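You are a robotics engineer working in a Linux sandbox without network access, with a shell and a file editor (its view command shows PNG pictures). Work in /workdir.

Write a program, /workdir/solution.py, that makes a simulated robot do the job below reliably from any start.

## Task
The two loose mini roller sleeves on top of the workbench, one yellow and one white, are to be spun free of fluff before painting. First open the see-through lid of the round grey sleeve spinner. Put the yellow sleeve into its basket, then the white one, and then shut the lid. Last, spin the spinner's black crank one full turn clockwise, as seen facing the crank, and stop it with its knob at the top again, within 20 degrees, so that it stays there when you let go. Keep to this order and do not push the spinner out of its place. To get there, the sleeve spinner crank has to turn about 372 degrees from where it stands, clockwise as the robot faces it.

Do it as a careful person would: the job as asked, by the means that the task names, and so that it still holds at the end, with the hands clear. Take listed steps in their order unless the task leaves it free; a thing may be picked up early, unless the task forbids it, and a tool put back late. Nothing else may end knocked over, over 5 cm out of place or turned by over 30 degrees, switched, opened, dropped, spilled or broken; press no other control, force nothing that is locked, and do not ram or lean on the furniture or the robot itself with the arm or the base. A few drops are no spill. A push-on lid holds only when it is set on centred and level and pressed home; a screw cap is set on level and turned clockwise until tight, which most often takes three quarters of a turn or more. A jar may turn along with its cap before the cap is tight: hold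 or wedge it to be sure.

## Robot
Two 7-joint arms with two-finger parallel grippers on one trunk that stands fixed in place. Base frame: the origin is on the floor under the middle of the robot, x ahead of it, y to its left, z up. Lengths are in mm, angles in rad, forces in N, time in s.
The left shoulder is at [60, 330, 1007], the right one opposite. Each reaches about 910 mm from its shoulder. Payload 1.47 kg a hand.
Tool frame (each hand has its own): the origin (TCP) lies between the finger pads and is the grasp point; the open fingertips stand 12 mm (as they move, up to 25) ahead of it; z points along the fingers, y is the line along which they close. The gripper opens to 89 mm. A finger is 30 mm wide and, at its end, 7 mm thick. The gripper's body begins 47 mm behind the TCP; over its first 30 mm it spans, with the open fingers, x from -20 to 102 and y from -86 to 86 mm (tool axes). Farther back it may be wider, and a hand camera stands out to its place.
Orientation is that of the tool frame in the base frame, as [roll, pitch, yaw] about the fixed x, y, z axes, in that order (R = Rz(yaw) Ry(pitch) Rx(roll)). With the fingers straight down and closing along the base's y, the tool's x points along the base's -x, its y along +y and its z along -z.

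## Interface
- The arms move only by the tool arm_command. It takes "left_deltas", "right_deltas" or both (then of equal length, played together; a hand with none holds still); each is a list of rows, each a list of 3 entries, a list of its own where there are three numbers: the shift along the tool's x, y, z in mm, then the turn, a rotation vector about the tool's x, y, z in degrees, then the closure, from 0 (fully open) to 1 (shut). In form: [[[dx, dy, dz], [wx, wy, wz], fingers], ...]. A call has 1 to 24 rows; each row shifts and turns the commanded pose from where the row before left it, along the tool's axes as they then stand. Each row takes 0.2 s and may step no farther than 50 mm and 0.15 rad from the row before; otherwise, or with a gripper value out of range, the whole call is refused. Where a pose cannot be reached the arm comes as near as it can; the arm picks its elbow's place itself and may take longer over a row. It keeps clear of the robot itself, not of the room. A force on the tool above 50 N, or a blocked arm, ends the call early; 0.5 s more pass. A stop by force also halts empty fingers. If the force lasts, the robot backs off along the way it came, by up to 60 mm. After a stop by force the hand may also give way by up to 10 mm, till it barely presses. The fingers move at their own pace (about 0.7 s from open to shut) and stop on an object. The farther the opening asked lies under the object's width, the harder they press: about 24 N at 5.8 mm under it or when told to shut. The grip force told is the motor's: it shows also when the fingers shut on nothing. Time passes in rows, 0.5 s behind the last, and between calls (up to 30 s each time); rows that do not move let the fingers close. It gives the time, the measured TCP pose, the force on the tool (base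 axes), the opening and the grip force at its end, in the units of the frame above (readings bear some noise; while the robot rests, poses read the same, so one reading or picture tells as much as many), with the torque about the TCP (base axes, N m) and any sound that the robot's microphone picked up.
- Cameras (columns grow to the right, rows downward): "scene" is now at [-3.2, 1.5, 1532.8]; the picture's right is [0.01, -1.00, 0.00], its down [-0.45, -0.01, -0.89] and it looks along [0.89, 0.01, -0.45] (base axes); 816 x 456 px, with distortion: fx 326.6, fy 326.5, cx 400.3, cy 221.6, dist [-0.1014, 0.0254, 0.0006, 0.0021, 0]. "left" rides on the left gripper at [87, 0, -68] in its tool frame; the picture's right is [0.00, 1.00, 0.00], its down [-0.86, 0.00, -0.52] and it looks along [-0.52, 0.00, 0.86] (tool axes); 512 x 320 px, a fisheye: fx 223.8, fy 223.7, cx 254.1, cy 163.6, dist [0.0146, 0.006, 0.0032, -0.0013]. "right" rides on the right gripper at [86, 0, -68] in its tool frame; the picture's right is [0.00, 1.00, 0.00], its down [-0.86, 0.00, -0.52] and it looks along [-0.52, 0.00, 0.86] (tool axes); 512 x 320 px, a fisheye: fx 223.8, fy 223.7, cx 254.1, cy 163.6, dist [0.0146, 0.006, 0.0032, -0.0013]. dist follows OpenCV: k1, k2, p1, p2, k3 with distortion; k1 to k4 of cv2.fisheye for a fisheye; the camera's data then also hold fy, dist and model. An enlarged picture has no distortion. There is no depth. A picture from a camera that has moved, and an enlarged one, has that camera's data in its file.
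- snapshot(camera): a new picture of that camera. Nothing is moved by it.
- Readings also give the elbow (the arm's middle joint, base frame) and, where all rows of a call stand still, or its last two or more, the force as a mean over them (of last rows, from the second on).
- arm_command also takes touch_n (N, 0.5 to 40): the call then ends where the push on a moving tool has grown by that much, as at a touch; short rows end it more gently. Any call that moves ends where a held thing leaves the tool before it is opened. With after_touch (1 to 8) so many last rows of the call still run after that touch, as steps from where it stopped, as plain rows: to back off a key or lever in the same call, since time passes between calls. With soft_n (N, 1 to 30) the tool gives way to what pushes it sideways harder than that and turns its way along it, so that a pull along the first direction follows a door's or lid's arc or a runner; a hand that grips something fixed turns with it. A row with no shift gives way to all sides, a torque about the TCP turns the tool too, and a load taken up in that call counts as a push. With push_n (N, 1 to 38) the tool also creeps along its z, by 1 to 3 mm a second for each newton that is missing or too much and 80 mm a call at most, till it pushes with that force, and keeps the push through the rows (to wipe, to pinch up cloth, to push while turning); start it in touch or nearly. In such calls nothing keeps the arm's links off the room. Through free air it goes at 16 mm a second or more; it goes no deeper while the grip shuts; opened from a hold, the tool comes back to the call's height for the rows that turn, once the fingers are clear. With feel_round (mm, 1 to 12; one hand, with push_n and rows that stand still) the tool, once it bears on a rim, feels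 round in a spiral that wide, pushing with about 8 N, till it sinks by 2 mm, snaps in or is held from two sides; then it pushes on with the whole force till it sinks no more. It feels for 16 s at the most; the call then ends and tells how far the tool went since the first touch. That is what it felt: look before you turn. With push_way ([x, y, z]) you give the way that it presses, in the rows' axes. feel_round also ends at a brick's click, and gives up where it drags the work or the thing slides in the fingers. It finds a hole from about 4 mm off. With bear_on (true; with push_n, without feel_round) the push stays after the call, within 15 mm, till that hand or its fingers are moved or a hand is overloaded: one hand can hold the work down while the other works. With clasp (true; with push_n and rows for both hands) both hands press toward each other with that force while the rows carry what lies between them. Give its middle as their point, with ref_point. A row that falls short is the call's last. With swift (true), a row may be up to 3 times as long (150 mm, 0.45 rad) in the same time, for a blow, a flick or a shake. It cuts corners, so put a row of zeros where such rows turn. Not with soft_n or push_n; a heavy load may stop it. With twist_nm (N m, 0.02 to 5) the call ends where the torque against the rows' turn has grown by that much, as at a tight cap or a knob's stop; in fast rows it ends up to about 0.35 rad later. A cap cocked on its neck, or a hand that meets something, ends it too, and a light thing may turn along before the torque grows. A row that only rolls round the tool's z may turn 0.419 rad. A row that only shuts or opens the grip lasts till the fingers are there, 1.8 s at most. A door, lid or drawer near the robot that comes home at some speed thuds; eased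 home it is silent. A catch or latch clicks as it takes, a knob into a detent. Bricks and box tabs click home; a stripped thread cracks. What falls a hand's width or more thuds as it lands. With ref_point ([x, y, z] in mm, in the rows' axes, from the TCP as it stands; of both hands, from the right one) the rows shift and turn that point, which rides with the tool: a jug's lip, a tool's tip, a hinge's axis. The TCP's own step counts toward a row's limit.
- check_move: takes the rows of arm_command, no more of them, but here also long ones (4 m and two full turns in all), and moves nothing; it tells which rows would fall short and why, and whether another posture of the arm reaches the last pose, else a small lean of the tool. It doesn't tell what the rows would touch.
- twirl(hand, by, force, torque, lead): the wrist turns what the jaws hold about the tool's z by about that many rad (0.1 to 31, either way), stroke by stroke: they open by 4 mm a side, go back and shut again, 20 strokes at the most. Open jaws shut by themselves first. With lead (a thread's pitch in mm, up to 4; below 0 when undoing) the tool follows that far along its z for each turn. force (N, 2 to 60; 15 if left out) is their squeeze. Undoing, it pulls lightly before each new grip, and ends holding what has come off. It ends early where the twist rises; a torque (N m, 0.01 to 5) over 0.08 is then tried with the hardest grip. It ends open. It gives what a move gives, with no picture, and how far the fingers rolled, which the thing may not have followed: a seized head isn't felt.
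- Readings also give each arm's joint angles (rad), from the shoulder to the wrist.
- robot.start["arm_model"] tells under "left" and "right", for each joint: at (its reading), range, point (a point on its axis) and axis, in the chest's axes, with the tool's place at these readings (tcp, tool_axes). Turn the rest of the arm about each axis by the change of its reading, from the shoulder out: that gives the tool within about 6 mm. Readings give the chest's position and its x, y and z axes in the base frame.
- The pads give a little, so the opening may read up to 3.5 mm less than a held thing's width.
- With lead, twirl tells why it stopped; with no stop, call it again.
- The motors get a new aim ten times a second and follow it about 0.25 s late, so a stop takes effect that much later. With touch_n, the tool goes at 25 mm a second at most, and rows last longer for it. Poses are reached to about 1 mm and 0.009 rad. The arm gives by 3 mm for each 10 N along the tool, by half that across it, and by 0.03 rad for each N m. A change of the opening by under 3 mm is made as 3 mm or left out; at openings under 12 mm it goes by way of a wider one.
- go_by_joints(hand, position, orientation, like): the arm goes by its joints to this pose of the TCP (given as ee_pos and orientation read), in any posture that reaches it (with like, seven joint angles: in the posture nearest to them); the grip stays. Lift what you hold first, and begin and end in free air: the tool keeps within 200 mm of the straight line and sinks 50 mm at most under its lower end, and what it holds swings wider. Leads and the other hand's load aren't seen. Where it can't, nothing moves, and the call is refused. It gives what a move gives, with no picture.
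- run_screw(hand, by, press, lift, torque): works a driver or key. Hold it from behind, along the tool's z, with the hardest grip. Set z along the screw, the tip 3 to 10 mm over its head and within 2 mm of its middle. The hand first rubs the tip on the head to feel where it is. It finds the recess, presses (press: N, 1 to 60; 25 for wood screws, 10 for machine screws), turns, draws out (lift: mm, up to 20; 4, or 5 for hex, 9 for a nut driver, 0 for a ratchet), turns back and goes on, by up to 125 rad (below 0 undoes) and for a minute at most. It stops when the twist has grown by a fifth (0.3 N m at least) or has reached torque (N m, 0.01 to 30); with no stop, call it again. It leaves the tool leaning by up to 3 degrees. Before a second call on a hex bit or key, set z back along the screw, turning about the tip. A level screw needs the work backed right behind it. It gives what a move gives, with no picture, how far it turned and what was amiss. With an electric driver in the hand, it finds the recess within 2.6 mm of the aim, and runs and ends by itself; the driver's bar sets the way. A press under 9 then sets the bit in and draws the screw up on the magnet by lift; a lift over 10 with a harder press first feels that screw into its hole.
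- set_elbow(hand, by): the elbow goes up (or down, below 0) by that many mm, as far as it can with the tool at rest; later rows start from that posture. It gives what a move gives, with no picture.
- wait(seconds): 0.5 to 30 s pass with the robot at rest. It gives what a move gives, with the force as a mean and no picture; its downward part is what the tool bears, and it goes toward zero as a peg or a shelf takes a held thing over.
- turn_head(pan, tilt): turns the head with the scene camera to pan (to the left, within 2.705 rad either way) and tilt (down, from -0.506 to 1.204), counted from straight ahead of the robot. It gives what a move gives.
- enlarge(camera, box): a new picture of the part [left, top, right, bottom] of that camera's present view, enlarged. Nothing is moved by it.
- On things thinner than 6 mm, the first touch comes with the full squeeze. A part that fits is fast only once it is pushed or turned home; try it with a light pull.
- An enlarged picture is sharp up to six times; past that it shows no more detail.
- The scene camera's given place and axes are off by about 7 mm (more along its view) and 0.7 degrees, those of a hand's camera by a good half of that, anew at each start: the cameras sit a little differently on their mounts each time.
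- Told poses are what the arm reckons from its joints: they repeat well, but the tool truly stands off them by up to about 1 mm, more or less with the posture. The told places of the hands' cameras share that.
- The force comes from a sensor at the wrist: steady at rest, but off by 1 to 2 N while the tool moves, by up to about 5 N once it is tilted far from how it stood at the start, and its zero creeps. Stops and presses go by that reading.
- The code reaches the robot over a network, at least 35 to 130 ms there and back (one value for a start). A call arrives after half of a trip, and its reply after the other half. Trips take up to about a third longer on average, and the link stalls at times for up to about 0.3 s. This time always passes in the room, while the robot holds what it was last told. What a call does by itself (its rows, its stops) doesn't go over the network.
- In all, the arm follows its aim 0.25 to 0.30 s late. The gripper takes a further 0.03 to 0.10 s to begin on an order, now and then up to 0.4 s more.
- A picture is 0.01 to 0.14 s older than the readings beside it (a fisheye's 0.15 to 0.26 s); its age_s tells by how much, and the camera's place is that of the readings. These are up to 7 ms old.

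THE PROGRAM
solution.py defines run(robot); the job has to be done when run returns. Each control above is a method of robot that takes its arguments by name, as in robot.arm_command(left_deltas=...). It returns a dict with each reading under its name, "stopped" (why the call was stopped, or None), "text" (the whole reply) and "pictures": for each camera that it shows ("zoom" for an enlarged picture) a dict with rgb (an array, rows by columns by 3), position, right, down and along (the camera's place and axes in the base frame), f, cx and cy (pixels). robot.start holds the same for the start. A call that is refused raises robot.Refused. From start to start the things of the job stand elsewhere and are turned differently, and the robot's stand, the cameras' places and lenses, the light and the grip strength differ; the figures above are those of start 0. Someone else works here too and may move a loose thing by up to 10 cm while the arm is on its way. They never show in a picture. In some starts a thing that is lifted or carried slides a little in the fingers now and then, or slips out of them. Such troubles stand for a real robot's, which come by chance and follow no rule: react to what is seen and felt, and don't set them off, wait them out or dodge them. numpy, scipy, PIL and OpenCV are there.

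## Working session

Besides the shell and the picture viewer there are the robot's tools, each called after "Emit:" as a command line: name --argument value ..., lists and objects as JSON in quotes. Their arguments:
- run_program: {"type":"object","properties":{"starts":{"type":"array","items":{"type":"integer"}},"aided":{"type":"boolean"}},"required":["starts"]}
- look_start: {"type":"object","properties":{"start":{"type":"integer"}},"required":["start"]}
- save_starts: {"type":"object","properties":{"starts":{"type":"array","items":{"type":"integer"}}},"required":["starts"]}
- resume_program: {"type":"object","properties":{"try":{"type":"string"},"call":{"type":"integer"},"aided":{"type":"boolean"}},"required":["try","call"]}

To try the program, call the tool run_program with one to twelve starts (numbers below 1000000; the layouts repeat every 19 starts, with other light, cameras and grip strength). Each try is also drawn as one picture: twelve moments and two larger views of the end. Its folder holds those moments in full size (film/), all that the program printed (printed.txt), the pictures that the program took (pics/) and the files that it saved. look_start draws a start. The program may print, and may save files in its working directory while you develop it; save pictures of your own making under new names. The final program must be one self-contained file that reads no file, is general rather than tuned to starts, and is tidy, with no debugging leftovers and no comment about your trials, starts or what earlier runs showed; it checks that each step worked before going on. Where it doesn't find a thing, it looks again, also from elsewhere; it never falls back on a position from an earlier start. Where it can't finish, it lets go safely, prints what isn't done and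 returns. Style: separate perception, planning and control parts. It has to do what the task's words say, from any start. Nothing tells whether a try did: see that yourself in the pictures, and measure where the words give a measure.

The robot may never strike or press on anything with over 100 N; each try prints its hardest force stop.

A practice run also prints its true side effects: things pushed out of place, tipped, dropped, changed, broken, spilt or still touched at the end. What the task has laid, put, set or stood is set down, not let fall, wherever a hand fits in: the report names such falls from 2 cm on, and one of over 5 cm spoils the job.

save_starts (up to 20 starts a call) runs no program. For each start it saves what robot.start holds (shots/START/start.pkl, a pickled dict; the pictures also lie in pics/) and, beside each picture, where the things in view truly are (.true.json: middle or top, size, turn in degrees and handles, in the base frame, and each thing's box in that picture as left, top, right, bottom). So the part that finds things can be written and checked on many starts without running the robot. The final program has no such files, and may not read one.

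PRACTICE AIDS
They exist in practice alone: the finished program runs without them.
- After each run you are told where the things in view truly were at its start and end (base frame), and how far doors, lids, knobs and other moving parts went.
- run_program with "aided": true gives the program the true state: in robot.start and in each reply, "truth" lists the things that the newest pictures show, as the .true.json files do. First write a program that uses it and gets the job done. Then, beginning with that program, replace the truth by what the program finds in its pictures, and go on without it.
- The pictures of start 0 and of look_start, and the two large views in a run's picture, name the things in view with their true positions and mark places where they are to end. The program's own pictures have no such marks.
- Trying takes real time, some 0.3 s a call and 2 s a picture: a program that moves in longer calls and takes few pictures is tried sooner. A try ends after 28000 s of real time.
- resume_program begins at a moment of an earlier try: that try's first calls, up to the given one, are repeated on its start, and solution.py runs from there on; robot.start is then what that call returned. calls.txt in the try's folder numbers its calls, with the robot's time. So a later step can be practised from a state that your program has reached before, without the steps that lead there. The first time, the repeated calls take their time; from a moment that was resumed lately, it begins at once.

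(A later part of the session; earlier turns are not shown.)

```bash
cd /workdir; cat src/20_see.py
```

```text
# ======================================================================================================
# Perception: pictures
# ======================================================================================================

def ramp(values, low, high):
    return np.clip((values - low) / (high - low), 0, 1)


def tones(rgb):
    """Lightness, blueness and greenness. A colour cast or a shadow only shifts them."""
    red, green, blue = np.moveaxis(np.log(rgb), -1, 0)
    return (red + green + blue) / 3, blue - red, green - 0.7 * red - 0.3 * blue


def commonest(colours):
    shades = np.transpose(tones(colours)) / [0.25, 0.04, 0.01]
    alike = np.linalg.norm(shades[:, None] - shades, axis=2) < 1
    return np.median(colours[alike[alike.sum(1).argmax()]], axis=0)


def cue_maps(rgb):
    """From colours in which the bench is (1, 1, 1): how much each pixel looks like each material."""
    light, blue, green = tones(rgb)
    lit, pale = ramp(light, -1.3, -0.9), rgb.mean(-1)
    return {"black": 1 - pale, "hole": 1 - pale, "pale": pale, "blue": rgb[..., 2] - rgb[..., 0],
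            "dark": ramp(light, -0.7, -1.2),
            "grey": lit * ramp(blue, 0.15, 0.4) * ramp(blue, 0.85, 0.65) * ramp(green, 0.015, 0.04),
            "yellow": lit * ramp(green - 0.05 * blue, 0.015, 0.055) * ramp(blue, 0.25, 0.12),
            "white": lit * ramp(blue, 0.06, 0.22) * ramp(green - 0.12 * blue, 0.005, -0.008),
            "wood": ramp(light, -0.5, -0.35) * ramp(np.abs(blue), 0.14, 0.08) * ramp(np.abs(green), 0.03, 0.015)}


@dataclass(frozen=True)
class View:
    camera: str
    place: np.ndarray
    axes: np.ndarray
    lens: dict
    rgb: np.ndarray
    blinkers: tuple = ()
    cues: dict = None

    @classmethod
    def of(cls, camera, picture, blinkers=()):
        right, down, along = (np.array(picture[key], float) for key in ("right", "down", "along"))
        rgb = cv2.GaussianBlur(np.asarray(picture["rgb"], np.float32), (0, 0), 0.8) + 10
        return cls(camera, np.array(picture["position"], float), axes_from(along, right), picture, rgb, blinkers)

    def remounted(self, error):
        """The view with its camera shifted and turned, in the camera's own axes."""
        return replace(self, place=self.place + self.axes @ error[:3], axes=self.axes @ turn(error[3:], 1))

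    def balanced(self, bench_colour):
        return replace(self, cues=cue_maps(self.rgb / np.float32(bench_colour)))

    def project(self, points):
        x, y, z = np.moveaxis((points - self.place) @ self.axes, -1, 0)
        across, k = np.hypot(x, y) + 1e-9, self.lens.get("dist")
        if self.lens.get("model") == "fisheye":
            angle = np.arctan2(across, z)
            radius = angle * np.polyval([*k[::-1], 1], angle ** 2)
        else:
            radius = across / np.maximum(z, 1e-3)
            if k is not None:
                radius = radius * np.polyval([k[1], k[0], 1], radius ** 2)
        scale = self.lens["f"] * radius / across
        return np.stack([self.lens["cx"] + scale * x, self.lens["cy"] + scale * y], -1)

    def shows(self, points):
        pixels = self.project(points)
        within = (pixels > 3).all(-1) & (pixels < np.array(self.rgb.shape[1::-1]) - 4).all(-1)
        return within & (unit(points - self.place) @ self.axes[:, 2] > 0.46)

    def read(self, image, points):
        """The values of an image at the places where points appear."""
        columns, rows = np.moveaxis(self.project(points), -1, 0)
        return map_coordinates(image, [rows, columns], order=1, mode="nearest")

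    def pixel_size(self, points):
        return np.linalg.norm(points - self.place, axis=-1) / self.lens["f"]

    def box_around(self, target, radius):
        """The part of the picture that holds a ball."""
        sight = axes_from(target - self.place, self.axes[:, 0])
        pixels = self.project(target + radius * level(np.arange(8) * pi / 4) @ sight.T)
        size = self.rgb.shape[1::-1]
        low = np.clip(pixels.min(0), 0, np.subtract(size, 24))
        return [int(v) for v in (*low, *np.clip(pixels.max(0), low + 24, size))]

    def colours(self, points):
        return np.transpose([self.read(self.rgb[..., channel], points) for channel in range(3)])


# ======================================================================================================
# Perception: laying the outlines of solids on a picture
# ======================================================================================================

LEAST_STEP = {"black": 0.07, "hole": 0.2, "pale": 0.04, "blue": 0.07, "yellow": 0.25, "white": 0.25}


@dataclass
class Solid:
    """A convex body. Its cue is greater inside its outline than outside; with none it only hides things."""
    corners: np.ndarray
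    name: str = ""
    cue: str = None
    hollow: bool = False

    @cached_property
    def faces(self):
        return ConvexHull(self.corners).equations

    def entry(self, eye, points):
        """Where the rays from an eye to points enter, as a share of their length; infinite if they miss."""
        height, rate = self.faces[:, :3] @ eye + self.faces[:, 3], (points - eye) @ self.faces[:, :3].T + 1e-12
        enter = np.where(rate < 0, -height / rate, 0).max(1)
        return np.where(enter < np.where(rate > 0, -height / rate, np.inf).min(1), enter, np.inf)


def block(low, high, rounding=0.0):
    corners = np.array(list(product(*zip(np.add(low, rounding), np.subtract(high, rounding)))))
    if not rounding:
        return corners
    octant = unit(list(product(range(3), repeat=3))[1:]) * rounding
    return np.concatenate([corner + octant * np.sign(corner - corners.mean(0)) for corner in corners])


def rod(centre, axis, radius, half, sides=24):
    ring = level(np.arange(sides) * 2 * pi / sides) @ axes_from(axis, X if abs(axis[0]) < 0.9 else Y).T * radius
    return np.concatenate([centre + ring + axis * end for end in (-half, half)])


def hand_solids(pose, load=None):
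    """The fingers, their links and their load, which hide things from their hand's camera."""
    tip, gap = fingertip_reach(pose.opening), pose.opening / 2
    finger = block([-16, gap - 1, tip - 45], [16, gap + 12, tip + 1])
    link = np.r_[block([-16, gap, tip - 45], [16, gap + 18, tip - 32]), block([-16, 5, -60], [16, 65, -50])]
    bodies = [block([-25, -70, -130], [25, 70, -45]), finger, link, finger * [1, -1, 1], link * [1, -1, 1]]
    if load:
        bodies.append(rod(load.centre, load.axis, SLEEVE_RADIUS + 5, SLEEVE_HALF + 10))
    return tuple(Solid(pose.place + body @ pose.axes.T) for body in bodies)


def trace(view, corners):
    """Points along the outline of a convex body, as blends of its corners, and the outward way at each."""
    offsets = corners - view.place
    sight = axes_from(offsets.mean(0), view.axes[:, 0])
    flat = offsets @ sight
    flat = flat[:, :2] / np.maximum(flat[:, 2:], 1)
    loop = cv2.convexHull(np.float32(flat), returnPoints=False)[:, 0]
    ends = np.r_[loop, loop[0]]
    lengths = np.r_[0, np.cumsum(np.linalg.norm(np.diff(flat[ends], axis=0), axis=1))]
    count = int(np.clip(lengths[-1] * np.linalg.norm(offsets.mean(0)) / 5, 20, 120))
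    side, share = np.divmod(np.interp((np.arange(count) + 0.5) / count * lengths[-1], lengths, range(len(ends))), 1)
    first, second = (np.eye(len(corners))[ends[side.astype(int) + step]] for step in (0, 1))
    outward = unit(np.cross(second @ offsets, first @ offsets))
    return first + share[:, None] * (second - first), outward


def contrast(view, corners, cue, margin=3.0):
    """How much greater a cue is just inside an outline than just outside it."""
    blend, outward = trace(view, corners)
    points = blend @ corners
    inside, outside = (view.read(view.cues[cue], points + outward * way) for way in (-margin, margin))
    return np.mean((inside - outside) * view.shows(points))


class Edges:
    """The edges in a picture that lie along the visible outline of one solid among others."""

    def __init__(self, view, solid, solids, reach):
        blend, outward = trace(view, solid.corners)
        points = blend @ solid.corners
        clear = view.shows(points - reach * outward) & view.shows(points + reach * outward)
        for other in solids:
            if other is not solid and not other.hollow:
                entry = np.minimum(*(other.entry(view.place, points + outward * way) for way in (0, 1.5)))
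                clear &= np.isinf(entry) if solid.cue == "blue" else entry > 1
        for blinker in view.blinkers:
            clear &= np.isinf(np.minimum(*(blinker.entry(view.place, points + outward * way) for way in (-2, 2))))
        self.blend, self.outward, points = blend[clear], outward[clear], points[clear]
        self.grain = np.hypot(0.4, 0.5 * view.pixel_size(points))
        self.offsets, self.found = self.search(view, solid.cue, points, reach)
        rays = points + self.outward * self.offsets[:, None] - view.place
        self.normals = unit(np.cross(rays, np.cross(self.outward, rays))) @ view.axes

    def search(self, view, cue, points, reach):
        """How far outward the most likely edge lies from each point, and where there is one."""
        steps = np.linspace(-reach, reach, 41)
        probes = points[:, None] + self.outward[:, None] * steps[:, None]
        span = (self.outward * np.maximum(2.5 * self.grain, reach / 12)[:, None])[:, None]
        fall = view.read(view.cues[cue], probes - span) - view.read(view.cues[cue], probes + span)
        best = np.argmax(np.minimum(fall, 3 * LEAST_STEP[cue] + 0.2 * fall) * np.exp(-(steps / reach) ** 2), axis=1)
        peak = fall[np.arange(len(best)), best]
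        near = np.abs(steps - steps[best, None]) <= np.maximum(3 * self.grain, reach / 10)[:, None]
        weights = near * np.maximum(fall - 0.6 * peak[:, None], 1e-9)
        return weights @ steps / weights.sum(1), peak > LEAST_STEP[cue]

    def misses(self, view, solid):
        """By how far the outline of the solid misses these edges, should it or the camera be placed otherwise."""
        return np.einsum("nk,nk->n", (self.blend @ solid.corners - view.place) @ view.axes, self.normals)

    def hits(self):
        return self.found & (np.abs(self.offsets) < 1.2 + 1.5 * self.grain)


def fit_outlines(picture_it, spread, reaches):
    """The changes, each about as great as its spread or less, that lay outlines on the edges in pictures.

    picture_it gives the views and the solids for a set of changes. With the changes come the solids' names,
    each with a flag for each visible point of its outline that tells whether an edge lies there, for each view.
    """
    change = np.zeros(len(spread))
    for reach in (*reaches, None):
        views, solids = picture_it(change * spread)
        edges = {(v, s): Edges(view, solid, solids, reach or reaches[-1])
                 for (v, view), (s, solid) in product(enumerate(views), enumerate(solids)) if solid.cue}
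        if reach is None:
            return change * spread, [{solid.name: edges[v, s].hits() for s, solid in enumerate(solids) if solid.cue}
                                     for v in range(len(views))]

        def misses(trial):
            views, solids = picture_it(trial * spread)
            return np.concatenate([e.misses(views[v], solids[s]) for (v, s), e in edges.items()])

        miss = misses(change)
        slopes = np.transpose([(misses(change + 1e-3 * way) - miss) * 1e3 for way in np.eye(len(change))])
        trust = np.concatenate([e.found / (3 * e.grain) ** 2 for e in edges.values()])
        step = 0 * change
        for scale in np.geomspace(reach, max(reach / 8, 0.8), 6):
            weighted = slopes.T * trust / (1 + ((miss + slopes @ step) / scale) ** 2) ** 2
            step = -np.linalg.solve(weighted @ slopes + np.eye(len(change)), weighted @ miss + change)
        change = change + step


# ======================================================================================================
# Perception: the spinner
# ======================================================================================================

def build_spinner_parts():
    """The parts that stand still, in the spinner's frame. The drum's mouth is made of staves to leave it open."""
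    def disc(radius, low, high, sides=72):
        return rod(Z * (low + high) / 2, Z, radius, (high - low) / 2, sides)

    parts = [Solid(block(BASE_LOW, BASE_HIGH, BASE_ROUNDING), "base", "blue"),
             Solid(block(HINGE_LOW, HINGE_HIGH), "hinge", "blue"),
             Solid(disc(BAND_RADIUS, BAND_LOW, BAND_HIGH), "band", "black", hollow=True),
             Solid(disc(BASKET_RADIUS, BASKET_TOP - 1, BASKET_TOP), "basket", "pale", hollow=True),
             Solid(disc(DRUM_RADIUS + 2, BASE_HIGH[2], BASKET_TOP - 5, 24), "drum")]
    for heading in np.arange(12) * pi / 6:
        stave = [level(heading + way) * radius + Z * height for way, radius, height
                 in product((-pi / 12, 0, pi / 12), (DRUM_INSIDE, DRUM_RADIUS + 3), (BASKET_TOP - 5, LID_TOP))]
        parts.append(Solid(np.array(stave), "drum"))
    return parts


SPINNER_PARTS = build_spinner_parts()


def knob_corners(spinner):
    middle, half = knob_place(spinner.crank, (KNOB_ROOT + KNOB_END) / 2), (KNOB_ROOT - KNOB_END) / 2
    return spinner.to_base(np.r_[rod(middle, X, KNOB_RADIUS, half - KNOB_BEVEL),
                                 rod(middle, X, KNOB_RADIUS - KNOB_BEVEL, half)])


def tab_corners(spinner):
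    return spinner.to_base(swing_with_lid(block(TAB_LOW, TAB_HIGH), spinner.lid))


def spinner_solids(spinner):
    return [Solid(knob_corners(spinner), "knob", "black"), Solid(tab_corners(spinner), "tab", "blue"),
            *(replace(part, corners=spinner.to_base(part.corners)) for part in SPINNER_PARTS)]


def screens_of(spinner):
    """The spinner's solids, where they only hide other things."""
    return [replace(solid, cue=None) for solid in spinner_solids(spinner)]


def stands_apart(a, b, distance):
    return np.linalg.norm(a.origin - b.origin) > distance or abs(wrap(a.yaw - b.yaw) * KNOB_END) > distance


def changed_spinner(spinner, change):
    return Spinner(spinner.origin + change[:3], *np.add([spinner.yaw, spinner.crank, spinner.lid], change[3:6]))


def grid(middle, reach, step):
    """Level points, a step apart, within some reach of a point."""
    offsets = np.array(list(product(np.arange(-reach, reach + 1, step), repeat=2)))
    return middle + np.pad(offsets[np.hypot(*offsets.T) <= reach], ((0, 0), (0, 1)))


def peaks(score, places, apart, count):
    """The indices of the highest scores at places that lie apart."""
    order, best = np.argsort(-score), []
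    while len(order) and len(best) < count:
        best.append(order[0])
        order = order[np.linalg.norm(places[order] - places[order[0]], axis=1) > apart]
    return best


def bench_colour(views, origin):
    """The commonest colour of the bench round a spinner."""
    spinner, colours = Solid(rod(origin + Z * LID_TOP / 2, Z, BASE_HIGH[1], LID_TOP / 2)), []
< truncated lines 306-324 >
... for rise in (0, -25, 28))
    walls = np.concatenate([read(blue, 1.3, DRUM_RADIUS, height) for height in (110, 150, 190)], 1)
    bluer = walls - np.median(read(blue, 1.9, 215, 0), axis=1, keepdims=True)
    score = ramp(np.minimum(below, above) - band, 0, 0.6).mean(1) + ramp(np.abs(bluer - 0.5), 0.3, 0.1).mean(1)
    return origins[peaks(score, origins, 60, count)]


def with_likely_crank(view, spinner):
    choices = [replace(spinner, crank=crank) for crank in np.radians(np.arange(-180, 180, 3))]
    return max(choices, key=lambda s: contrast(view, knob_corners(s), "dark", 4))


def with_likely_lid(view, spinner):
    choices = [replace(spinner, lid=lid) for lid in np.radians(np.arange(0, 105, 1.0))]
    return max(choices, key=lambda s: contrast(view, tab_corners(s), "grey"))


def with_likely_yaw(view, origin):
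    """The spinner at an origin, turned so that its base, its hinge and its knob fit best."""
    def score(spinner):
        still = sum(contrast(view, spinner.to_base(part.corners), "grey", 8) for part in SPINNER_PARTS[:2])
        return still + max(contrast(view, knob_corners(replace(spinner, crank=crank)), "dark", 7)
                           for crank in np.arange(12) * pi / 6)

    facing = heading_of(origin - view.place)
    return max((Spinner(origin, facing + yaw) for yaw in np.radians(np.arange(-90, 91, 4))), key=score)


def agreement(hits, *names):
    """The share of the named outlines' visible points that lie on edges, but less where only few are visible."""
    flags = np.concatenate([hits[name] for name in names or hits])
    return flags.sum() / max(len(flags), 8)


def fit_spinner(view, spinner, spread, reaches):
    change, hits = fit_outlines(lambda c: ([view], spinner_solids(changed_spinner(spinner, c))), spread, reaches)
    return changed_spinner(spinner, change), hits[0]


def search_spinner(view, origins):
    """The spinner and the bench's colour, or None."""
    for origin in likely_drums(view, origins):
        colour = bench_colour([view], origin)
        view = view.balanced(colour)
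        spinner = with_likely_yaw(view, origin)
        spinner, _ = fit_spinner(view, spinner, [30, 30, 15, 0.15, 0, 0], (20, 14, 10, 7))
        spinner = with_likely_lid(view, with_likely_crank(view, spinner))
        spinner, hits = fit_spinner(view, spinner, [30, 30, 15, 0.1, 0.1, 0.02], (7, 5))
        if min(agreement(hits, name) for name in ("band", "base", "knob")) > 0.5:
            return spinner, colour
    return None


# ======================================================================================================
# Perception: the sleeves
# ======================================================================================================

UPRIGHT, LYING = np.array([Z]), level(np.arange(12) * pi / 12)
LEANING = np.array([level(way * pi / 12) * cos(rise) + Z * sin(rise) for way, rise in product(range(24), (0.5, 0.8))])


def sleeve_solids(sleeve, colour, eye):
    """A sleeve and the hole in the end of it that faces an eye."""
    end = sleeve.axis * np.sign(sleeve.axis @ (eye - sleeve.centre))
    return [Solid(rod(sleeve.centre, end, SLEEVE_RADIUS, SLEEVE_HALF), "sleeve", colour),
            Solid(rod(sleeve.centre + end * (SLEEVE_HALF + 0.3), end, HOLE_RADIUS, 0.1), "hole", "hole")]


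def changed_sleeve(sleeve, change):
    return Sleeve(sleeve.centre + change[:3], turn(change[3:], 1) @ sleeve.axis)


def resting(feet, axes):
    """The centres and axes of the sleeves that rest over each of the feet with each of the axes."""
    heights = SLEEVE_HALF * axes[:, 2] + SLEEVE_RADIUS * np.hypot(*axes.T[:2])
    return (feet[:, None] + Z * heights[:, None]).reshape(-1, 3), np.tile(axes, (len(feet), 1))


def likely_sleeves(view, cue, feet, axes, count=3):
    """The resting sleeves that fit a view from afar best."""
    centres, axes = resting(feet, axes)
    keep = view.shows(centres) & (view.read(view.cues[cue], centres + 8 * view.axes[:, 0]) > 0.3)
    centres, axes = centres[keep], axes[keep]
    sight = unit(centres - view.place)
    beside = unit(np.cross(axes, sight))
    beyond = np.cross(sight, beside) * (SLEEVE_RADIUS * np.abs((axes * sight).sum(1, keepdims=True)) + 8)

    def read(spots):
        points = centres[:, None] + np.array(list(spots)) @ np.stack([axes, beside, beyond], 1)
        return view.read(view.cues[cue], points).mean(1)

    along = np.linspace(-42, 42, 5)
    past_ends = [(SLEEVE_HALF * end, aside, end) for end, aside in product((-1, 1), (-9, 0, 9))]
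    score = read(product(along, (-10, 10), [0])) - read([*product(along, (-27, 27), [0]), *past_ends])
    return [Sleeve(centres[index], axes[index]) for index in peaks(score, centres, 35, count) if score[index] > 0.2]


def fit_sleeve(view, cue, sleeve, screens):
    """The sleeve, at rest on what bears it, as it fits a close view best, and how well; below 1 it is none."""
    def picture_it(change):
        return [view], sleeve_solids(changed_sleeve(sleeve, change), cue, view.place) + screens

    change, (hits,) = fit_outlines(picture_it, [20, 20, 0, 0, 0, 0 if sleeve.upright else 0.3], (12, 8, 5, 4, 3))
    sleeve = changed_sleeve(sleeve, change)
    corners = rod(sleeve.centre, sleeve.axis, SLEEVE_RADIUS, SLEEVE_HALF)
    merit = (agreement(hits, "sleeve") + contrast(view, corners, cue, 4)) / 2 + 0.2 * (agreement(hits, "hole") > 0.7)
    return sleeve, merit / 0.7


def standing_in_basket(view, floor):
    """Centres and axes of upright sleeves, with how clearly each shows its hole and how yellow it is."""
    centres, axes = resting(grid(floor, BASKET_INSIDE - 8, 1.5), UPRIGHT)
    hole, rim = (centres[:, None] + Z * SLEEVE_HALF + level(np.arange(12) * pi / 6) * radius for radius in (1, 7))
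    light = np.log(view.cues["pale"])
    depth = view.read(light, rim).min(1) - view.read(light, hole).max(1)
    return centres, axes, depth / 1.1, view.read(view.cues["yellow"], rim).mean(1)


def fallen_in_basket(view, floor):
    """The same for sleeves that lie or lean. They show by their rough sides and by the shade along these."""
    centres, axes = resting(grid(floor, 60, 4), np.r_[LYING, LEANING])
    sight = unit(centres - view.place)
    reach = np.maximum(*(np.hypot(*(centres + axes * end - floor).T[:2]) for end in (-SLEEVE_HALF, SLEEVE_HALF)))
    keep = (reach < BASKET_INSIDE) & (np.abs((axes * sight).sum(1)) < 0.8)
    centres, axes, beside = centres[keep], axes[keep], unit(np.cross(axes, sight))[keep]
    pixel = view.pixel_size(floor)
    light = cv2.GaussianBlur(np.log(view.rgb[..., 0]), (0, 0), 0.5 / pixel)
    speckle = np.log(np.maximum(cv2.cornerMinEigenVal(light, int(6 / pixel)), 1e-12))
    rough = ramp(speckle - np.percentile(view.read(speckle, grid(floor, 60, 4)), 25), 0.6, 2.4)

    def read(image, *offsets):
        spines = centres[:, None] + axes[:, None] * np.linspace(-40, 40, 9)[:, None]
        return np.array([view.read(image, spines + beside[:, None] * offset) for offset in offsets])

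    def shade(side):
        step = read(light, 8 * side, 12 * side).mean(0) - read(light, 18 * side, 21 * side, 24 * side).min(0)
        return ramp(step, 0.02, 0.2).mean(1)

    merit = read(rough, -11, -4, 4, 11).mean((0, 2)) * np.minimum(shade(-1), shade(1)) ** 2
    return centres, axes, merit / 0.47, read(view.cues["yellow"], -11, 0, 11).mean((0, 2))


def find_in_basket(view, colour, floor):
    """The sleeve of a colour that a view into the basket shows most clearly, and how clearly; below 1 it is none."""
    finds = zip(standing_in_basket(view, floor), fallen_in_basket(view, floor))
    centres, axes, merit, yellowness = map(np.concatenate, finds)
    merit = merit * (yellowness > 0.75 if colour == "yellow" else yellowness < 0.4)
    return Sleeve(centres[merit.argmax()], axes[merit.argmax()]), merit.max()


# ======================================================================================================
# Perception: the robot's eyes
# ======================================================================================================

CAMERAS = ("scene", *SIDES)
MOUNT_SPREAD = np.array([[4, 4, 8, 0.007, 0.007, 0.005], *[[3.5, 3.5, 4.5, 0.007, 0.007, 0.005]] * 2])
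HEAD_POSES = [(pan, tilt) for tilt in (0.55, 0.85) for pan in (0.0, 0.7, -0.7, 1.4, -1.4)]


def bench_spots(spinner):
    spots = grid(spinner.origin, 800, 6)
    return spots[box_distance(spinner.to_own(spots) + Z * 40, BASE_LOW, BASE_HIGH) > 8]


class Eyes:
    """Takes pictures and finds the things in them. It learns how each camera sits and how it renders the bench."""

    def __init__(self, robot):
        self.robot = robot
        self.mounts = dict.fromkeys(CAMERAS, np.zeros(6))
        self.bench_colours = {}  # in enlarged pictures, whose exposure is steady
        self.overview = None

    def corrected(self, view):
        return view.remounted(self.mounts[view.camera]).balanced(self.bench_colours.get(view.camera, 200.0))

    def look(self, arm=None):
        """The view of an arm's camera, or of the scene camera."""
        camera = arm.side if arm else "scene"
        self.robot.wait(seconds=0.5)  # pictures lag behind the motion
        picture = self.robot.snapshot(camera=camera)["pictures"][camera]
        return self.corrected(View.of(camera, picture, hand_solids(arm.pose, arm.load) if arm else ()))

    def enlarge(self, view, target, radius):
        picture = self.robot.enlarge(camera=view.camera, box=view.box_around(target, radius))["pictures"]["zoom"]
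        return self.corrected(View.of(view.camera, picture, view.blinkers))

    def close_view(self, spinner, arm=None):
        return self.enlarge(self.look(arm), spinner.origin + Z * 110, 230)

    def find_spinner(self, bench=USUAL_BENCH_HEIGHT):
        """Searches the bench with the scene camera, and turns the head if need be."""
        for pose in (None, *HEAD_POSES):
            if pose:
                self.robot.turn_head(pan=pose[0], tilt=pose[1])
            view = self.look()
            found = search_spinner(view, grid(Z * bench, 1200, 8))
            if found:
                spinner, colour = found
                if not view.shows(spinner.to_base(block([-210, -200, 0], [130, 160, 520]))).all():
                    way = unit(spinner.origin + Z * 150 - view.place)
                    self.robot.turn_head(pan=heading_of(way), tilt=float(np.clip(-np.arcsin(way[2]), 0, 1.1)))
                    view = self.look()
                    colour = bench_colour([view], spinner.origin)
                self.bench_colours.setdefault("scene", colour)
                self.overview = view.balanced(colour)
                return spinner
        raise Trouble("the spinner is nowhere to be seen")

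    def calibrate(self, views, spinner):
        """Fits the spinner and the cameras' mounts to views from several sides."""
        for camera in {view.camera for view in views}:
            self.bench_colours[camera] = bench_colour([v for v in views if v.camera == camera], spinner.origin)
        views = [view.balanced(self.bench_colours[view.camera]) for view in views]

        def mounts(change):
            return dict(zip(CAMERAS, change[6:].reshape(-1, 6)))

        def picture_it(change):
            return ([view.remounted(mounts(change)[view.camera]) for view in views],
                    spinner_solids(changed_spinner(spinner, change)))

        spread = np.r_[30, 30, 30, 0.1, 0.2, 0.02, MOUNT_SPREAD.ravel()]
        change, hits = fit_outlines(picture_it, spread, (24, 18, 12, 8, 5, 3, 3))
        if min(map(agreement, hits)) < 0.7:
            raise Trouble("the views of the spinner do not agree")
        self.mounts = {camera: self.mounts[camera] + error for camera, error in mounts(change).items()}
        return changed_spinner(spinner, change)

    def track_spinner(self, known):
        """The spinner as the scene camera shows it now. Its known place, which is more exact, holds till it moves."""
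        found = self.find_spinner(known.bench)
        view = self.enlarge(self.overview, found.origin + Z * 230, 340)
        found = replace(found, origin=np.r_[found.origin[:2], known.bench])
        found = with_likely_lid(view, with_likely_crank(view, found))
        found, _ = fit_spinner(view, found, [5, 5, 0, 0.03, 0.15, 0.03], (7, 4, 3))
        return found if stands_apart(found, known, 4) else replace(known, crank=found.crank, lid=found.lid)

    def spinner_in_place(self, arm, known):
        found, hits = fit_spinner(self.look(arm), known, [8, 8, 0, 0.04, 0.1, 0.02], (12, 8, 5, 3))
        return agreement(hits) > 0.55 and not stands_apart(found, known, 15)

    def best_sleeve(self, view, cue, guesses, screens):
        """Looks closely at each guess, and gives the one that is surest to be a sleeve, or None."""
        best = (None, 1.0)
        for guess in guesses:
            fit = fit_sleeve(self.enlarge(view, guess.centre, 85), cue, guess, screens)
            best = max(best, fit, key=lambda pair: pair[1])
            if best[1] > 1.15:
                break
        return best[0]

    def standing_sleeve(self, colour, spinner):
        """A sleeve that stands on the bench in the last overview, or None."""
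        guesses = likely_sleeves(self.overview, colour, bench_spots(spinner), UPRIGHT)
        return self.best_sleeve(self.overview, colour, guesses, screens_of(spinner))

    def places_to_search(self, colour, spinner):
        """Where the last overview shows something like a lying sleeve."""
        return [guess.centre for guess in likely_sleeves(self.overview, colour, bench_spots(spinner), LYING)]

    def sleeve_on_bench(self, arm, colour, spinner, target):
        view, spots = self.look(arm), bench_spots(spinner)
        part, spots = self.enlarge(view, target, 330), spots[np.linalg.norm(spots - target, axis=1) < 400]
        guesses = [guess for axes in (LYING, UPRIGHT) for guess in likely_sleeves(part, colour, spots, axes, 2)]
        return self.best_sleeve(view, colour, guesses, screens_of(spinner))

    def sleeve_in_basket(self, arm, colour, spinner):
        floor = spinner.origin + Z * BASKET_FLOOR
        sleeve, merit = find_in_basket(self.enlarge(self.look(arm), floor + Z * SLEEVE_HALF, 120), colour, floor)
        return sleeve if merit > 1 else None

    def sleeve_ahead(self, arm, colour, expected, spinner):
        """A sleeve that is about where it is expected, seen from close by, or None."""
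        view = self.enlarge(self.look(arm), expected.centre, 80)
        sleeve, merit = fit_sleeve(view, colour, expected, screens_of(spinner))
        return sleeve if merit > 0.85 and np.linalg.norm(sleeve.centre - expected.centre) < 14 else None

    def bare_spots(self, spots):
        """The spots round which the last overview shows nothing but the bench."""
        patches = spots[:, None] + grid(np.zeros(3), 60, 10)
        bare = self.overview.read(self.overview.cues["wood"], patches) * self.overview.shows(patches)
        return spots[bare.mean(1) > 0.8]
```

```bash
cd /workdir; sed -n 1,330p src/30_plan.py
```

```text
# ======================================================================================================
# Planning: room to move in
# ======================================================================================================

def build_hand_balls():
    """Balls that cover a hand: x, y, z, radius, and the share by which each follows its finger."""
    balls = []
    for side in (-1, 1):
        finger = [(x, 3.5, -3.5, 3.5) for x in (-11.5, 0, 11.5)]
        finger += [(x, 5.5, z, 5.5) for x in (-10, 0, 10) for z in (-15, -26, -37)]
        finger += [(x, y, z, 9) for x in (-5, 5) for y, z in ((12, -47), (24, -58))]
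        balls += [(x, side * y, z, r, side, 1) for x, y, z, r in finger]
        balls += [(0, side * 43, -72, 9, side * 0.75, 1), (0, side * 52, -72, 9, side * 0.2, 0)]
    body = [(x, y, -55, 8) for x in (-14, 14) for y in (-38, -19, 0, 19, 38)]
    body += [(x, y, -70, 14) for x in (-10, 10) for y in (-34, -11, 11, 34)]
    body += [(0, y, -95, 28) for y in (-20, 0, 20)] + [(0, y, -125, 34) for y in (-10, 10)]
    body += [(0, 0, z, 40) for z in (-160, -200, -240, -280)] + [(0, 42, -162, 10)]
    body += [(-50, y, z, 8) for y in (-10, 10) for z in (-87, -100, -113)]
    body += [(89, 0, -82, 21), (65, 0, -102, 9), (45, 0, -116, 9)]
    return np.array(balls + [(*ball, 0, 0) for ball in body], float)


HAND_BALLS = build_hand_balls()


def hand_balls(opening):
    """Centres, in the tool frame, of the hand's balls at one opening or at several."""
    opening = np.asarray(opening, float)[..., None]
    x, y, z, _, sideways, forward = HAND_BALLS.T
    return np.stack([x + 0 * opening, y + sideways * opening / 2, z + forward * fingertip_reach(opening)], -1)


def sleeve_balls(sleeve):
    """Centres and radii of balls that cover a sleeve."""
    across = axes_from(sleeve.axis, X if abs(sleeve.axis[0]) < 0.9 else Y)
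    rim = level(np.arange(8) * pi / 4) @ across.T * (SLEEVE_RADIUS - 3)
    rims = np.concatenate([rim + sleeve.axis * end * (SLEEVE_HALF - 3) for end in (-1, 1)])
    core = np.linspace(-32, 32, 6)[:, None] * sleeve.axis
    return sleeve.centre + np.concatenate([rims, core]), np.r_[[3.5] * len(rims), [SLEEVE_RADIUS] * len(core)]


@dataclass(frozen=True)
class Room:
    """What a hand has to keep clear of. The part that it works on is left out."""
    spinner: Spinner
    sleeves: tuple = ()
    with_lid: bool = True
    with_knob: bool = True
    headroom: float = 0.0

    def distance(self, points):
        own = self.spinner.to_own(points)
        radius, height = np.hypot(own[..., 0], own[..., 1]), own[..., 2]
        outside = radius - BAND_RADIUS
        gaps = [height, slab_distance(height - self.headroom, BASE_LOW[0] - 100 - own[..., 0]),
                box_distance(own, BASE_LOW, BASE_HIGH),
                box_distance(own, HINGE_LOW, HINGE_HIGH), slab_distance(outside, height - BASKET_FLOOR),
                rod_distance(own, CRANK_AXIS + X * (CRANK_FRONT + 10), X, CRANK_RADIUS + 10, 10)]
        for inside, top in ((DRUM_INSIDE, DRUM_TOP), (BASKET_INSIDE, BASKET_TOP), (RIB_INSIDE, RIB_TOP)):
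            gaps.append(slab_distance(np.maximum(inside - radius, outside), height - top))
        if self.with_lid:
            shut = swing_with_lid(own, -self.spinner.lid)
            gaps += [rod_distance(shut, Z * (LID_TOP - 4), Z, LID_RADIUS, 4), box_distance(shut, TAB_LOW, TAB_HIGH)]
        if self.with_knob:
            middle = knob_place(self.spinner.crank, (KNOB_ROOT + KNOB_END) / 2)
            gaps.append(rod_distance(own, middle, X, KNOB_RADIUS, (KNOB_ROOT - KNOB_END) / 2))
        gaps += [rod_distance(points, s.centre, s.axis, SLEEVE_RADIUS, SLEEVE_HALF) for s in self.sleeves]
        return np.minimum.reduce(gaps)

    def gap(self, places, axes, centres, radii):
        """Least distance of balls that ride on the tool, for each pose of the tool."""
        points = places[..., None, :] + centres @ np.swapaxes(axes, -1, -2)
        return (self.distance(points) - radii).min(-1)

    def hand_gap(self, path):
        places, axes, openings = (np.array(part) for part in zip(*path))
        return self.gap(places, axes, hand_balls(openings), HAND_BALLS[:, 3]).min()

    def load_gap(self, path, load):
        """Least distance of a held sleeve, which is given in the tool frame."""
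        places, axes, _ = (np.array(part) for part in zip(*path))
        return self.gap(places, axes, *sleeve_balls(load)).min()


# ======================================================================================================
# Planning: postures of an arm
# ======================================================================================================

LONGEST_STRETCH = 641.0
WRIST_BEHIND_TCP, WRIST_OFFSET = 247.0, 76.0
NECK_RADIUS, NECK_TOP, HOUSING_OFFSET, HOUSING_RADIUS = 70.0, 1620.0, 65.0, 76.0
OWN_SHOULDER_RADIUS, OTHER_SHOULDER_RADIUS = 58.0, 76.0
COARSE_HAND = np.array([[0, 0, -20, 55], [0, 0, -90, 55], [0, 0, -170, 45], [0, 0, -260, 45], [89, 0, -82, 25],
                        [-45, 0, -100, 20]])
PARKED = np.array([0.35, -1.0, -0.55, 1.45, -0.5, 2.4, -1.2])  # out to the side, clear of the scene camera's view


class Chain:
    """An arm's kinematics, for many sets of joint angles at once."""

    def __init__(self, start, side):
        model = start["arm_model"][side]
        self.chest, chest_axes = np.array(start["chest position"], float), np.array(start["chest axes"], float)
        self.home = np.array(model["at"], float)
        self.low, self.high = np.array(model["range"], float).T
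        self.points = np.array(model["point"]) @ chest_axes + self.chest
        self.pivots = unit(np.array(model["axis"]) @ chest_axes)
        self.tcp = np.array(model["tcp"]) @ chest_axes + self.chest
        tool = np.array(model["tool_axes"]) @ chest_axes
        self.tool = axes_from(tool[2], tool[0])
        self.crosses = np.cross(np.eye(3), self.pivots[:, None])
        self.shoulder = self.points[1]
        self.ball_links, self.ball_points, self.ball_radii = self.build_balls()

    def build_balls(self):
        """Balls that cover the links; the elbow's comes first and the wrist's second."""
        shoulder, upper, elbow, wrist = self.points[1:5]
        forearm = self.pivots[4] * (self.pivots[4] @ (elbow - wrist))
        balls = [(2, elbow, 95), (4, wrist, 55), (2, (shoulder + upper) / 2, 75), (2, upper, 75)]
        balls += [(3, wrist + share * forearm, 62) for share in (0.4, 0.6, 0.8, 1.0)]
        balls += [(4, wrist + share * forearm + side * self.pivots[5], 48)
                  for share in (0, 0.2) for side in (-45, 45)]
        return (np.array(part) for part in zip(*balls))

    def links(self, joints):
        """Rotation and shift of each link from where it lies at the home posture."""
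        angles = np.reshape(joints, (-1, 7)) - self.home
        rotation, shift, rotations, shifts = np.eye(3), 0.0, [], []
        for angle, cross, point in zip(angles.T[..., None, None], self.crosses, self.points):
            turned = rotation @ (np.eye(3) + np.sin(angle) * cross + (1 - np.cos(angle)) * (cross @ cross))
            shift, rotation = shift + (rotation - turned) @ point, turned
            rotations.append(rotation)
            shifts.append(shift)
        return np.stack(rotations, 1), np.stack(shifts, 1)

    def pose(self, joints):
        rotations, shifts = self.links(joints)
        return rotations[:, 6] @ self.tcp + shifts[:, 6], rotations[:, 6] @ self.tool

    def balls(self, joints):
        rotations, shifts = self.links(joints)
        return np.einsum("nkab,kb->nka", rotations[:, self.ball_links], self.ball_points) + shifts[:, self.ball_links]

    def pose_and_jacobian(self, joints):
        """The Jacobian comes transposed, with shifts in units of 300 mm."""
        rotations, shifts = self.links(joints)
        place = rotations[:, 6] @ self.tcp + shifts[:, 6]
        pivots = np.einsum("njab,jb->nja", rotations, self.pivots)
        points = np.einsum("njab,jb->nja", rotations, self.points) + shifts
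        jacobian = np.concatenate([np.cross(pivots, place[:, None] - points) / 300, pivots], 2)
        return place, rotations[:, 6] @ self.tool, jacobian

    def solve(self, places, axes, joints, steps, shy=0.0):
        """Joint angles near the given ones that reach the poses, and which do. Shy ones leave their limits."""
        middle, half = (self.low + self.high) / 2, (self.high - self.low) / 2
        for step in range(steps + 1):
            place, tool, jacobian = self.pose_and_jacobian(joints)
            error = np.concatenate([(places - place) / 300,
                                    Rotation.from_matrix(axes @ np.swapaxes(tool, 1, 2)).as_rotvec()], 1)
            if step == steps:
                return joints, np.linalg.norm(error, axis=1) < 0.004
            drift = -shy * (step < steps - 5) * ((joints - middle) / half) ** 5
            wanted = error - np.einsum("nja,nj->na", jacobian, drift)
            damped = np.swapaxes(jacobian, 1, 2) @ jacobian + 5e-4 * np.eye(6)
            change = drift + (jacobian @ np.linalg.solve(damped, wanted[..., None]))[..., 0]
            change /= np.maximum(1, np.abs(change).max(1, keepdims=True) / 0.5)
            joints = np.clip(joints + change, self.low, self.high)

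    def stretch(self, path):
        """The least length from shoulder to wrist that the farthest waypoint calls for."""
        places, axes, _ = (np.array(part) for part in zip(*path))
        offset = places - WRIST_BEHIND_TCP * axes[:, :, 2] - self.shoulder
        along = np.einsum("nk,nk->n", offset, axes[:, :, 2])
        across = np.sqrt(np.maximum((offset ** 2).sum(1) - along ** 2, 0))
        return np.hypot(along, across - WRIST_OFFSET).max()

    def housing(self, joints):
        """Where the motor that stands out of the shoulder is."""
        return self.shoulder + self.links(joints)[0][:, 0] @ self.pivots[1] * HOUSING_OFFSET * self.pivots[0, 2]


SAFE_GAP, HEADROOM, HINDMOST = 35.0, 130.0, -70.0
STRAYS = np.concatenate([level(np.arange(count) * 2 * pi / count) * radius - Z * 50
                         for count, radius in ((1, 0), (7, 50), (13, 95), (19, 140))])
Plan = namedtuple("Plan", "cost side path joints detail")
Option = namedtuple("Option", "cost path detail", defaults=(None,))


class Planner:
    """Chooses an arm and a posture for a path of the tool, and finds a way there. The other arm is parked."""

    def __init__(self, start):
        self.chains = {side: Chain(start, side) for side in SIDES}
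        self.random = np.random.default_rng(0)
        self.tried = []  # where the paths that were tried for the present step end

    def body_gap(self, side, joints):
        """Least distance of an arm's forearm and hand from the rest of the robot."""
        chain, other = self.chains[side], self.chains[other_side(side)]
        place, axes = chain.pose(joints)
        outer = chain.ball_links >= 3
        hand = place[:, None] + COARSE_HAND[:, :3] @ np.swapaxes(axes, 1, 2)
        points = np.concatenate([chain.balls(joints)[:, outer], hand], 1)
        radii = np.r_[chain.ball_radii[outer], COARSE_HAND[:, 3]]
        gaps = [rod_distance(points, shoulder * [1, 1, 0], Z, radius, shoulder[2] + 70) for shoulder, radius
                in ((chain.shoulder, OWN_SHOULDER_RADIUS), (other.shoulder, OTHER_SHOULDER_RADIUS))]
        gaps.append(rod_distance(points, chain.chest * [1, 1, 0], Z, NECK_RADIUS, NECK_TOP))
        balls = [*zip(other.balls(PARKED)[0], other.ball_radii), (other.housing(PARKED), HOUSING_RADIUS),
                 (chain.housing(joints)[:, None], HOUSING_RADIUS)]
        gaps += [np.linalg.norm(points - centre, axis=-1) - radius for centre, radius in balls]
        return (np.minimum.reduce(gaps) - radii).min(1)

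    def posture_cost(self, side, joints, room):
        """Grows near joint limits, obstacles and singular postures and with a low elbow; infinite where unfit."""
        chain = self.chains[side]
        balls = chain.balls(joints)
        margin = np.minimum(joints - chain.low, chain.high - joints).min(1)
        gap = np.minimum((room.distance(balls) - chain.ball_radii).min(1), self.body_gap(side, joints))
        stretch = np.linalg.norm(balls[:, 1] - chain.shoulder, axis=1)
        elbow = balls[:, 0, 2] - chain.shoulder[2]
        agility = np.linalg.svd(chain.pose_and_jacobian(joints)[2], compute_uv=False)[:, -1]
        cost = (3 * np.maximum(0.45 - margin, 0) + np.maximum(50 - gap, 0) / 50 + np.maximum(130 - elbow, 0) / 150
                + np.maximum(stretch - 615, 0) / 40 + 4 * np.maximum(0.2 - agility, 0))
        return np.where((margin > 0.1) & (gap > 5) & (stretch < LONGEST_STRETCH + 2), cost, np.inf)

    def choose(self, side, options, room, now, batch=16):
        """The cheapest plan among options with paths of equal length, or None. What was tried costs more."""
        def staleness(path):
            return sum(np.exp(-np.linalg.norm(path[-1].place - place) / 25) for place in self.tried)

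        options = sorted((o._replace(cost=o.cost + staleness(o.path)) for o in options
                          if self.chains[side].stretch(o.path) < LONGEST_STRETCH), key=lambda o: o.cost)
        best = None
        for first in range(0, len(options), batch):
            if best and best.cost < options[first].cost + 0.6 + 0.01 * first:
                break
            plan = self.choose_among(side, options[first:first + batch], room, now)
            if plan and (best is None or plan.cost < best.cost):
                best = plan
        return best

    def choose_among(self, side, options, room, now, seeds=40):
        chain = self.chains[side]
        owner = np.repeat(np.arange(len(options)), seeds)
        places = np.array([[w.place for w in o.path] for o in options])
        axes = np.array([[w.axes for w in o.path] for o in options])
        joints = self.random.uniform([0, -1.2, -1.2, 0.8, -2.6, -1.2, -2.8], [0, 0.8, 1.2, 2.4, 2.6, 2.2, 2.8],
                                     (len(owner), 7))
        bearing = np.array([heading_of(p - chain.shoulder) for p in places[:, 0]])
        joints[:, 0] = bearing[owner] * chain.pivots[0, 2] + self.random.normal(0, 0.7, len(owner))
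        joints[::seeds] = now
        joints, reached = chain.solve(places[owner, 0], axes[owner, 0], joints, 45, shy=0.2)
        tracks, worst = joints[:, None], np.zeros(len(owner))
        for index in range(places.shape[1]):
            if index:
                joints, reached = chain.solve(places[owner, index], axes[owner, index], tracks[:, -1], 8)
                reached &= np.abs(joints - tracks[:, -1]).max(1) < 1.0
                tracks = np.concatenate([tracks, joints[:, None]], 1)
            worst = np.maximum(worst, self.posture_cost(side, joints, room))
            fit = reached & np.isfinite(worst)
            if not fit.any():
                return None
            owner, tracks, worst = owner[fit], tracks[fit], worst[fit]
        cost = (np.array([o.cost for o in options])[owner] + worst + 0.04 * np.abs(tracks[:, 0] - now).sum(1)
                + 0.03 * np.abs(np.diff(tracks[..., :6], axis=1)).sum((1, 2)))
        best = int(np.argmin(cost))
        option = options[owner[best]]
        return Plan(cost[best], side, option.path, tracks[best], option.detail)

    def free_gap(self, side, joints, room, opening, load):
        """Least distance of arm, hand and load from the room and the robot, for each posture."""
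        chain = self.chains[side]
        place, axes = chain.pose(joints)
        gaps = [(room.distance(chain.balls(joints)) - chain.ball_radii).min(1), self.body_gap(side, joints) + 15,
                room.gap(place, axes, hand_balls(opening), HAND_BALLS[:, 3])]
        if load is not None:
            gaps.append(room.gap(place, axes, *sleeve_balls(load)))
        return np.minimum.reduce(gaps)

    def leeway(self, side, joints, room, opening, load):
        """The gap that is left, high over the bench, if a move by the joints strays as far as it may."""
        place = self.chains[side].pose(joints)[0]
        return np.minimum.reduce([self.free_gap(side, joints, replace(room, headroom=HEADROOM), opening, load),
                                  room.distance(place[:, None] + STRAYS).min(1), place[:, 0] - HINDMOST])

    def lobby(self, side, joints, room, opening, load):
        """A posture with leeway that the tool withdraws to along a straight line; with a load, rather upward."""
        chain = self.chains[side]
        place, axes = chain.pose(joints)
        ways = np.array([Z] + [level(heading) * cos(rise) + Z * sin(rise)
                               for heading, rise in product(np.arange(12) * pi / 6, (0.2, 0.6, 1.1))])
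        joints = np.tile(joints, (len(ways), 1))
        first_gap = self.free_gap(side, joints[:1], room, opening, load)[0]
        best = (np.inf, joints[0])
        for distance in range(0, 450, 20):
            joints, fit = chain.solve(place + ways * distance, axes, joints, 6)
            fit &= self.free_gap(side, joints, room, opening, load) > min(first_gap - 6 + distance / 12, SAFE_GAP)
            if not fit.any():
                break
            ways, joints = ways[fit], joints[fit]
            cost = (distance / 250 + (load is not None) * distance * np.hypot(*ways.T[:2]) / 150
                    + np.minimum(self.posture_cost(side, joints, room), 10) / 3
                    + np.maximum(SAFE_GAP + 10 - self.leeway(side, joints, room, opening, load), 0) / 12)
            best = min(best, (cost.min(), joints[cost.argmin()]), key=lambda pair: pair[0])
        return best[1]

    def route(self, side, now, goal, room, opening, load):
        """Postures with leeway to pass on straight lines in joint space, ending with the goal."""
        chain, ends = self.chains[side], np.array([now, goal])
        need_at_ends = self.leeway(side, ends, room, opening, load) - 8

        def advance(a, b):
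            """The last free posture on the line from a to b, and whether that is b."""
            line = np.linspace(a, b, int(np.abs(b - a).max() / 0.05) + 3)
            need = np.minimum(need_at_ends + 45 * np.abs(line[:, None] - ends).max(2), SAFE_GAP).min(1)
            free = self.leeway(side, line, room, opening, load) >= need
            return (b, True) if free.all() else (line[int(0.7 * np.argmin(free))], False)

        def grow(tree, target):
            branch = min(tree, key=lambda way: np.linalg.norm(way[-1] - target))
            end, arrived = advance(branch[-1], target)
            tree.append(branch + [end])
            return arrived

        def straighten(way):
            for index in range(len(way) - 1, 1, -1):
                if advance(way[0], way[index])[1]:
                    return [way[index], *straighten(way[index:])]
            return way[1:2] and [way[1], *straighten(way[1:])]
```

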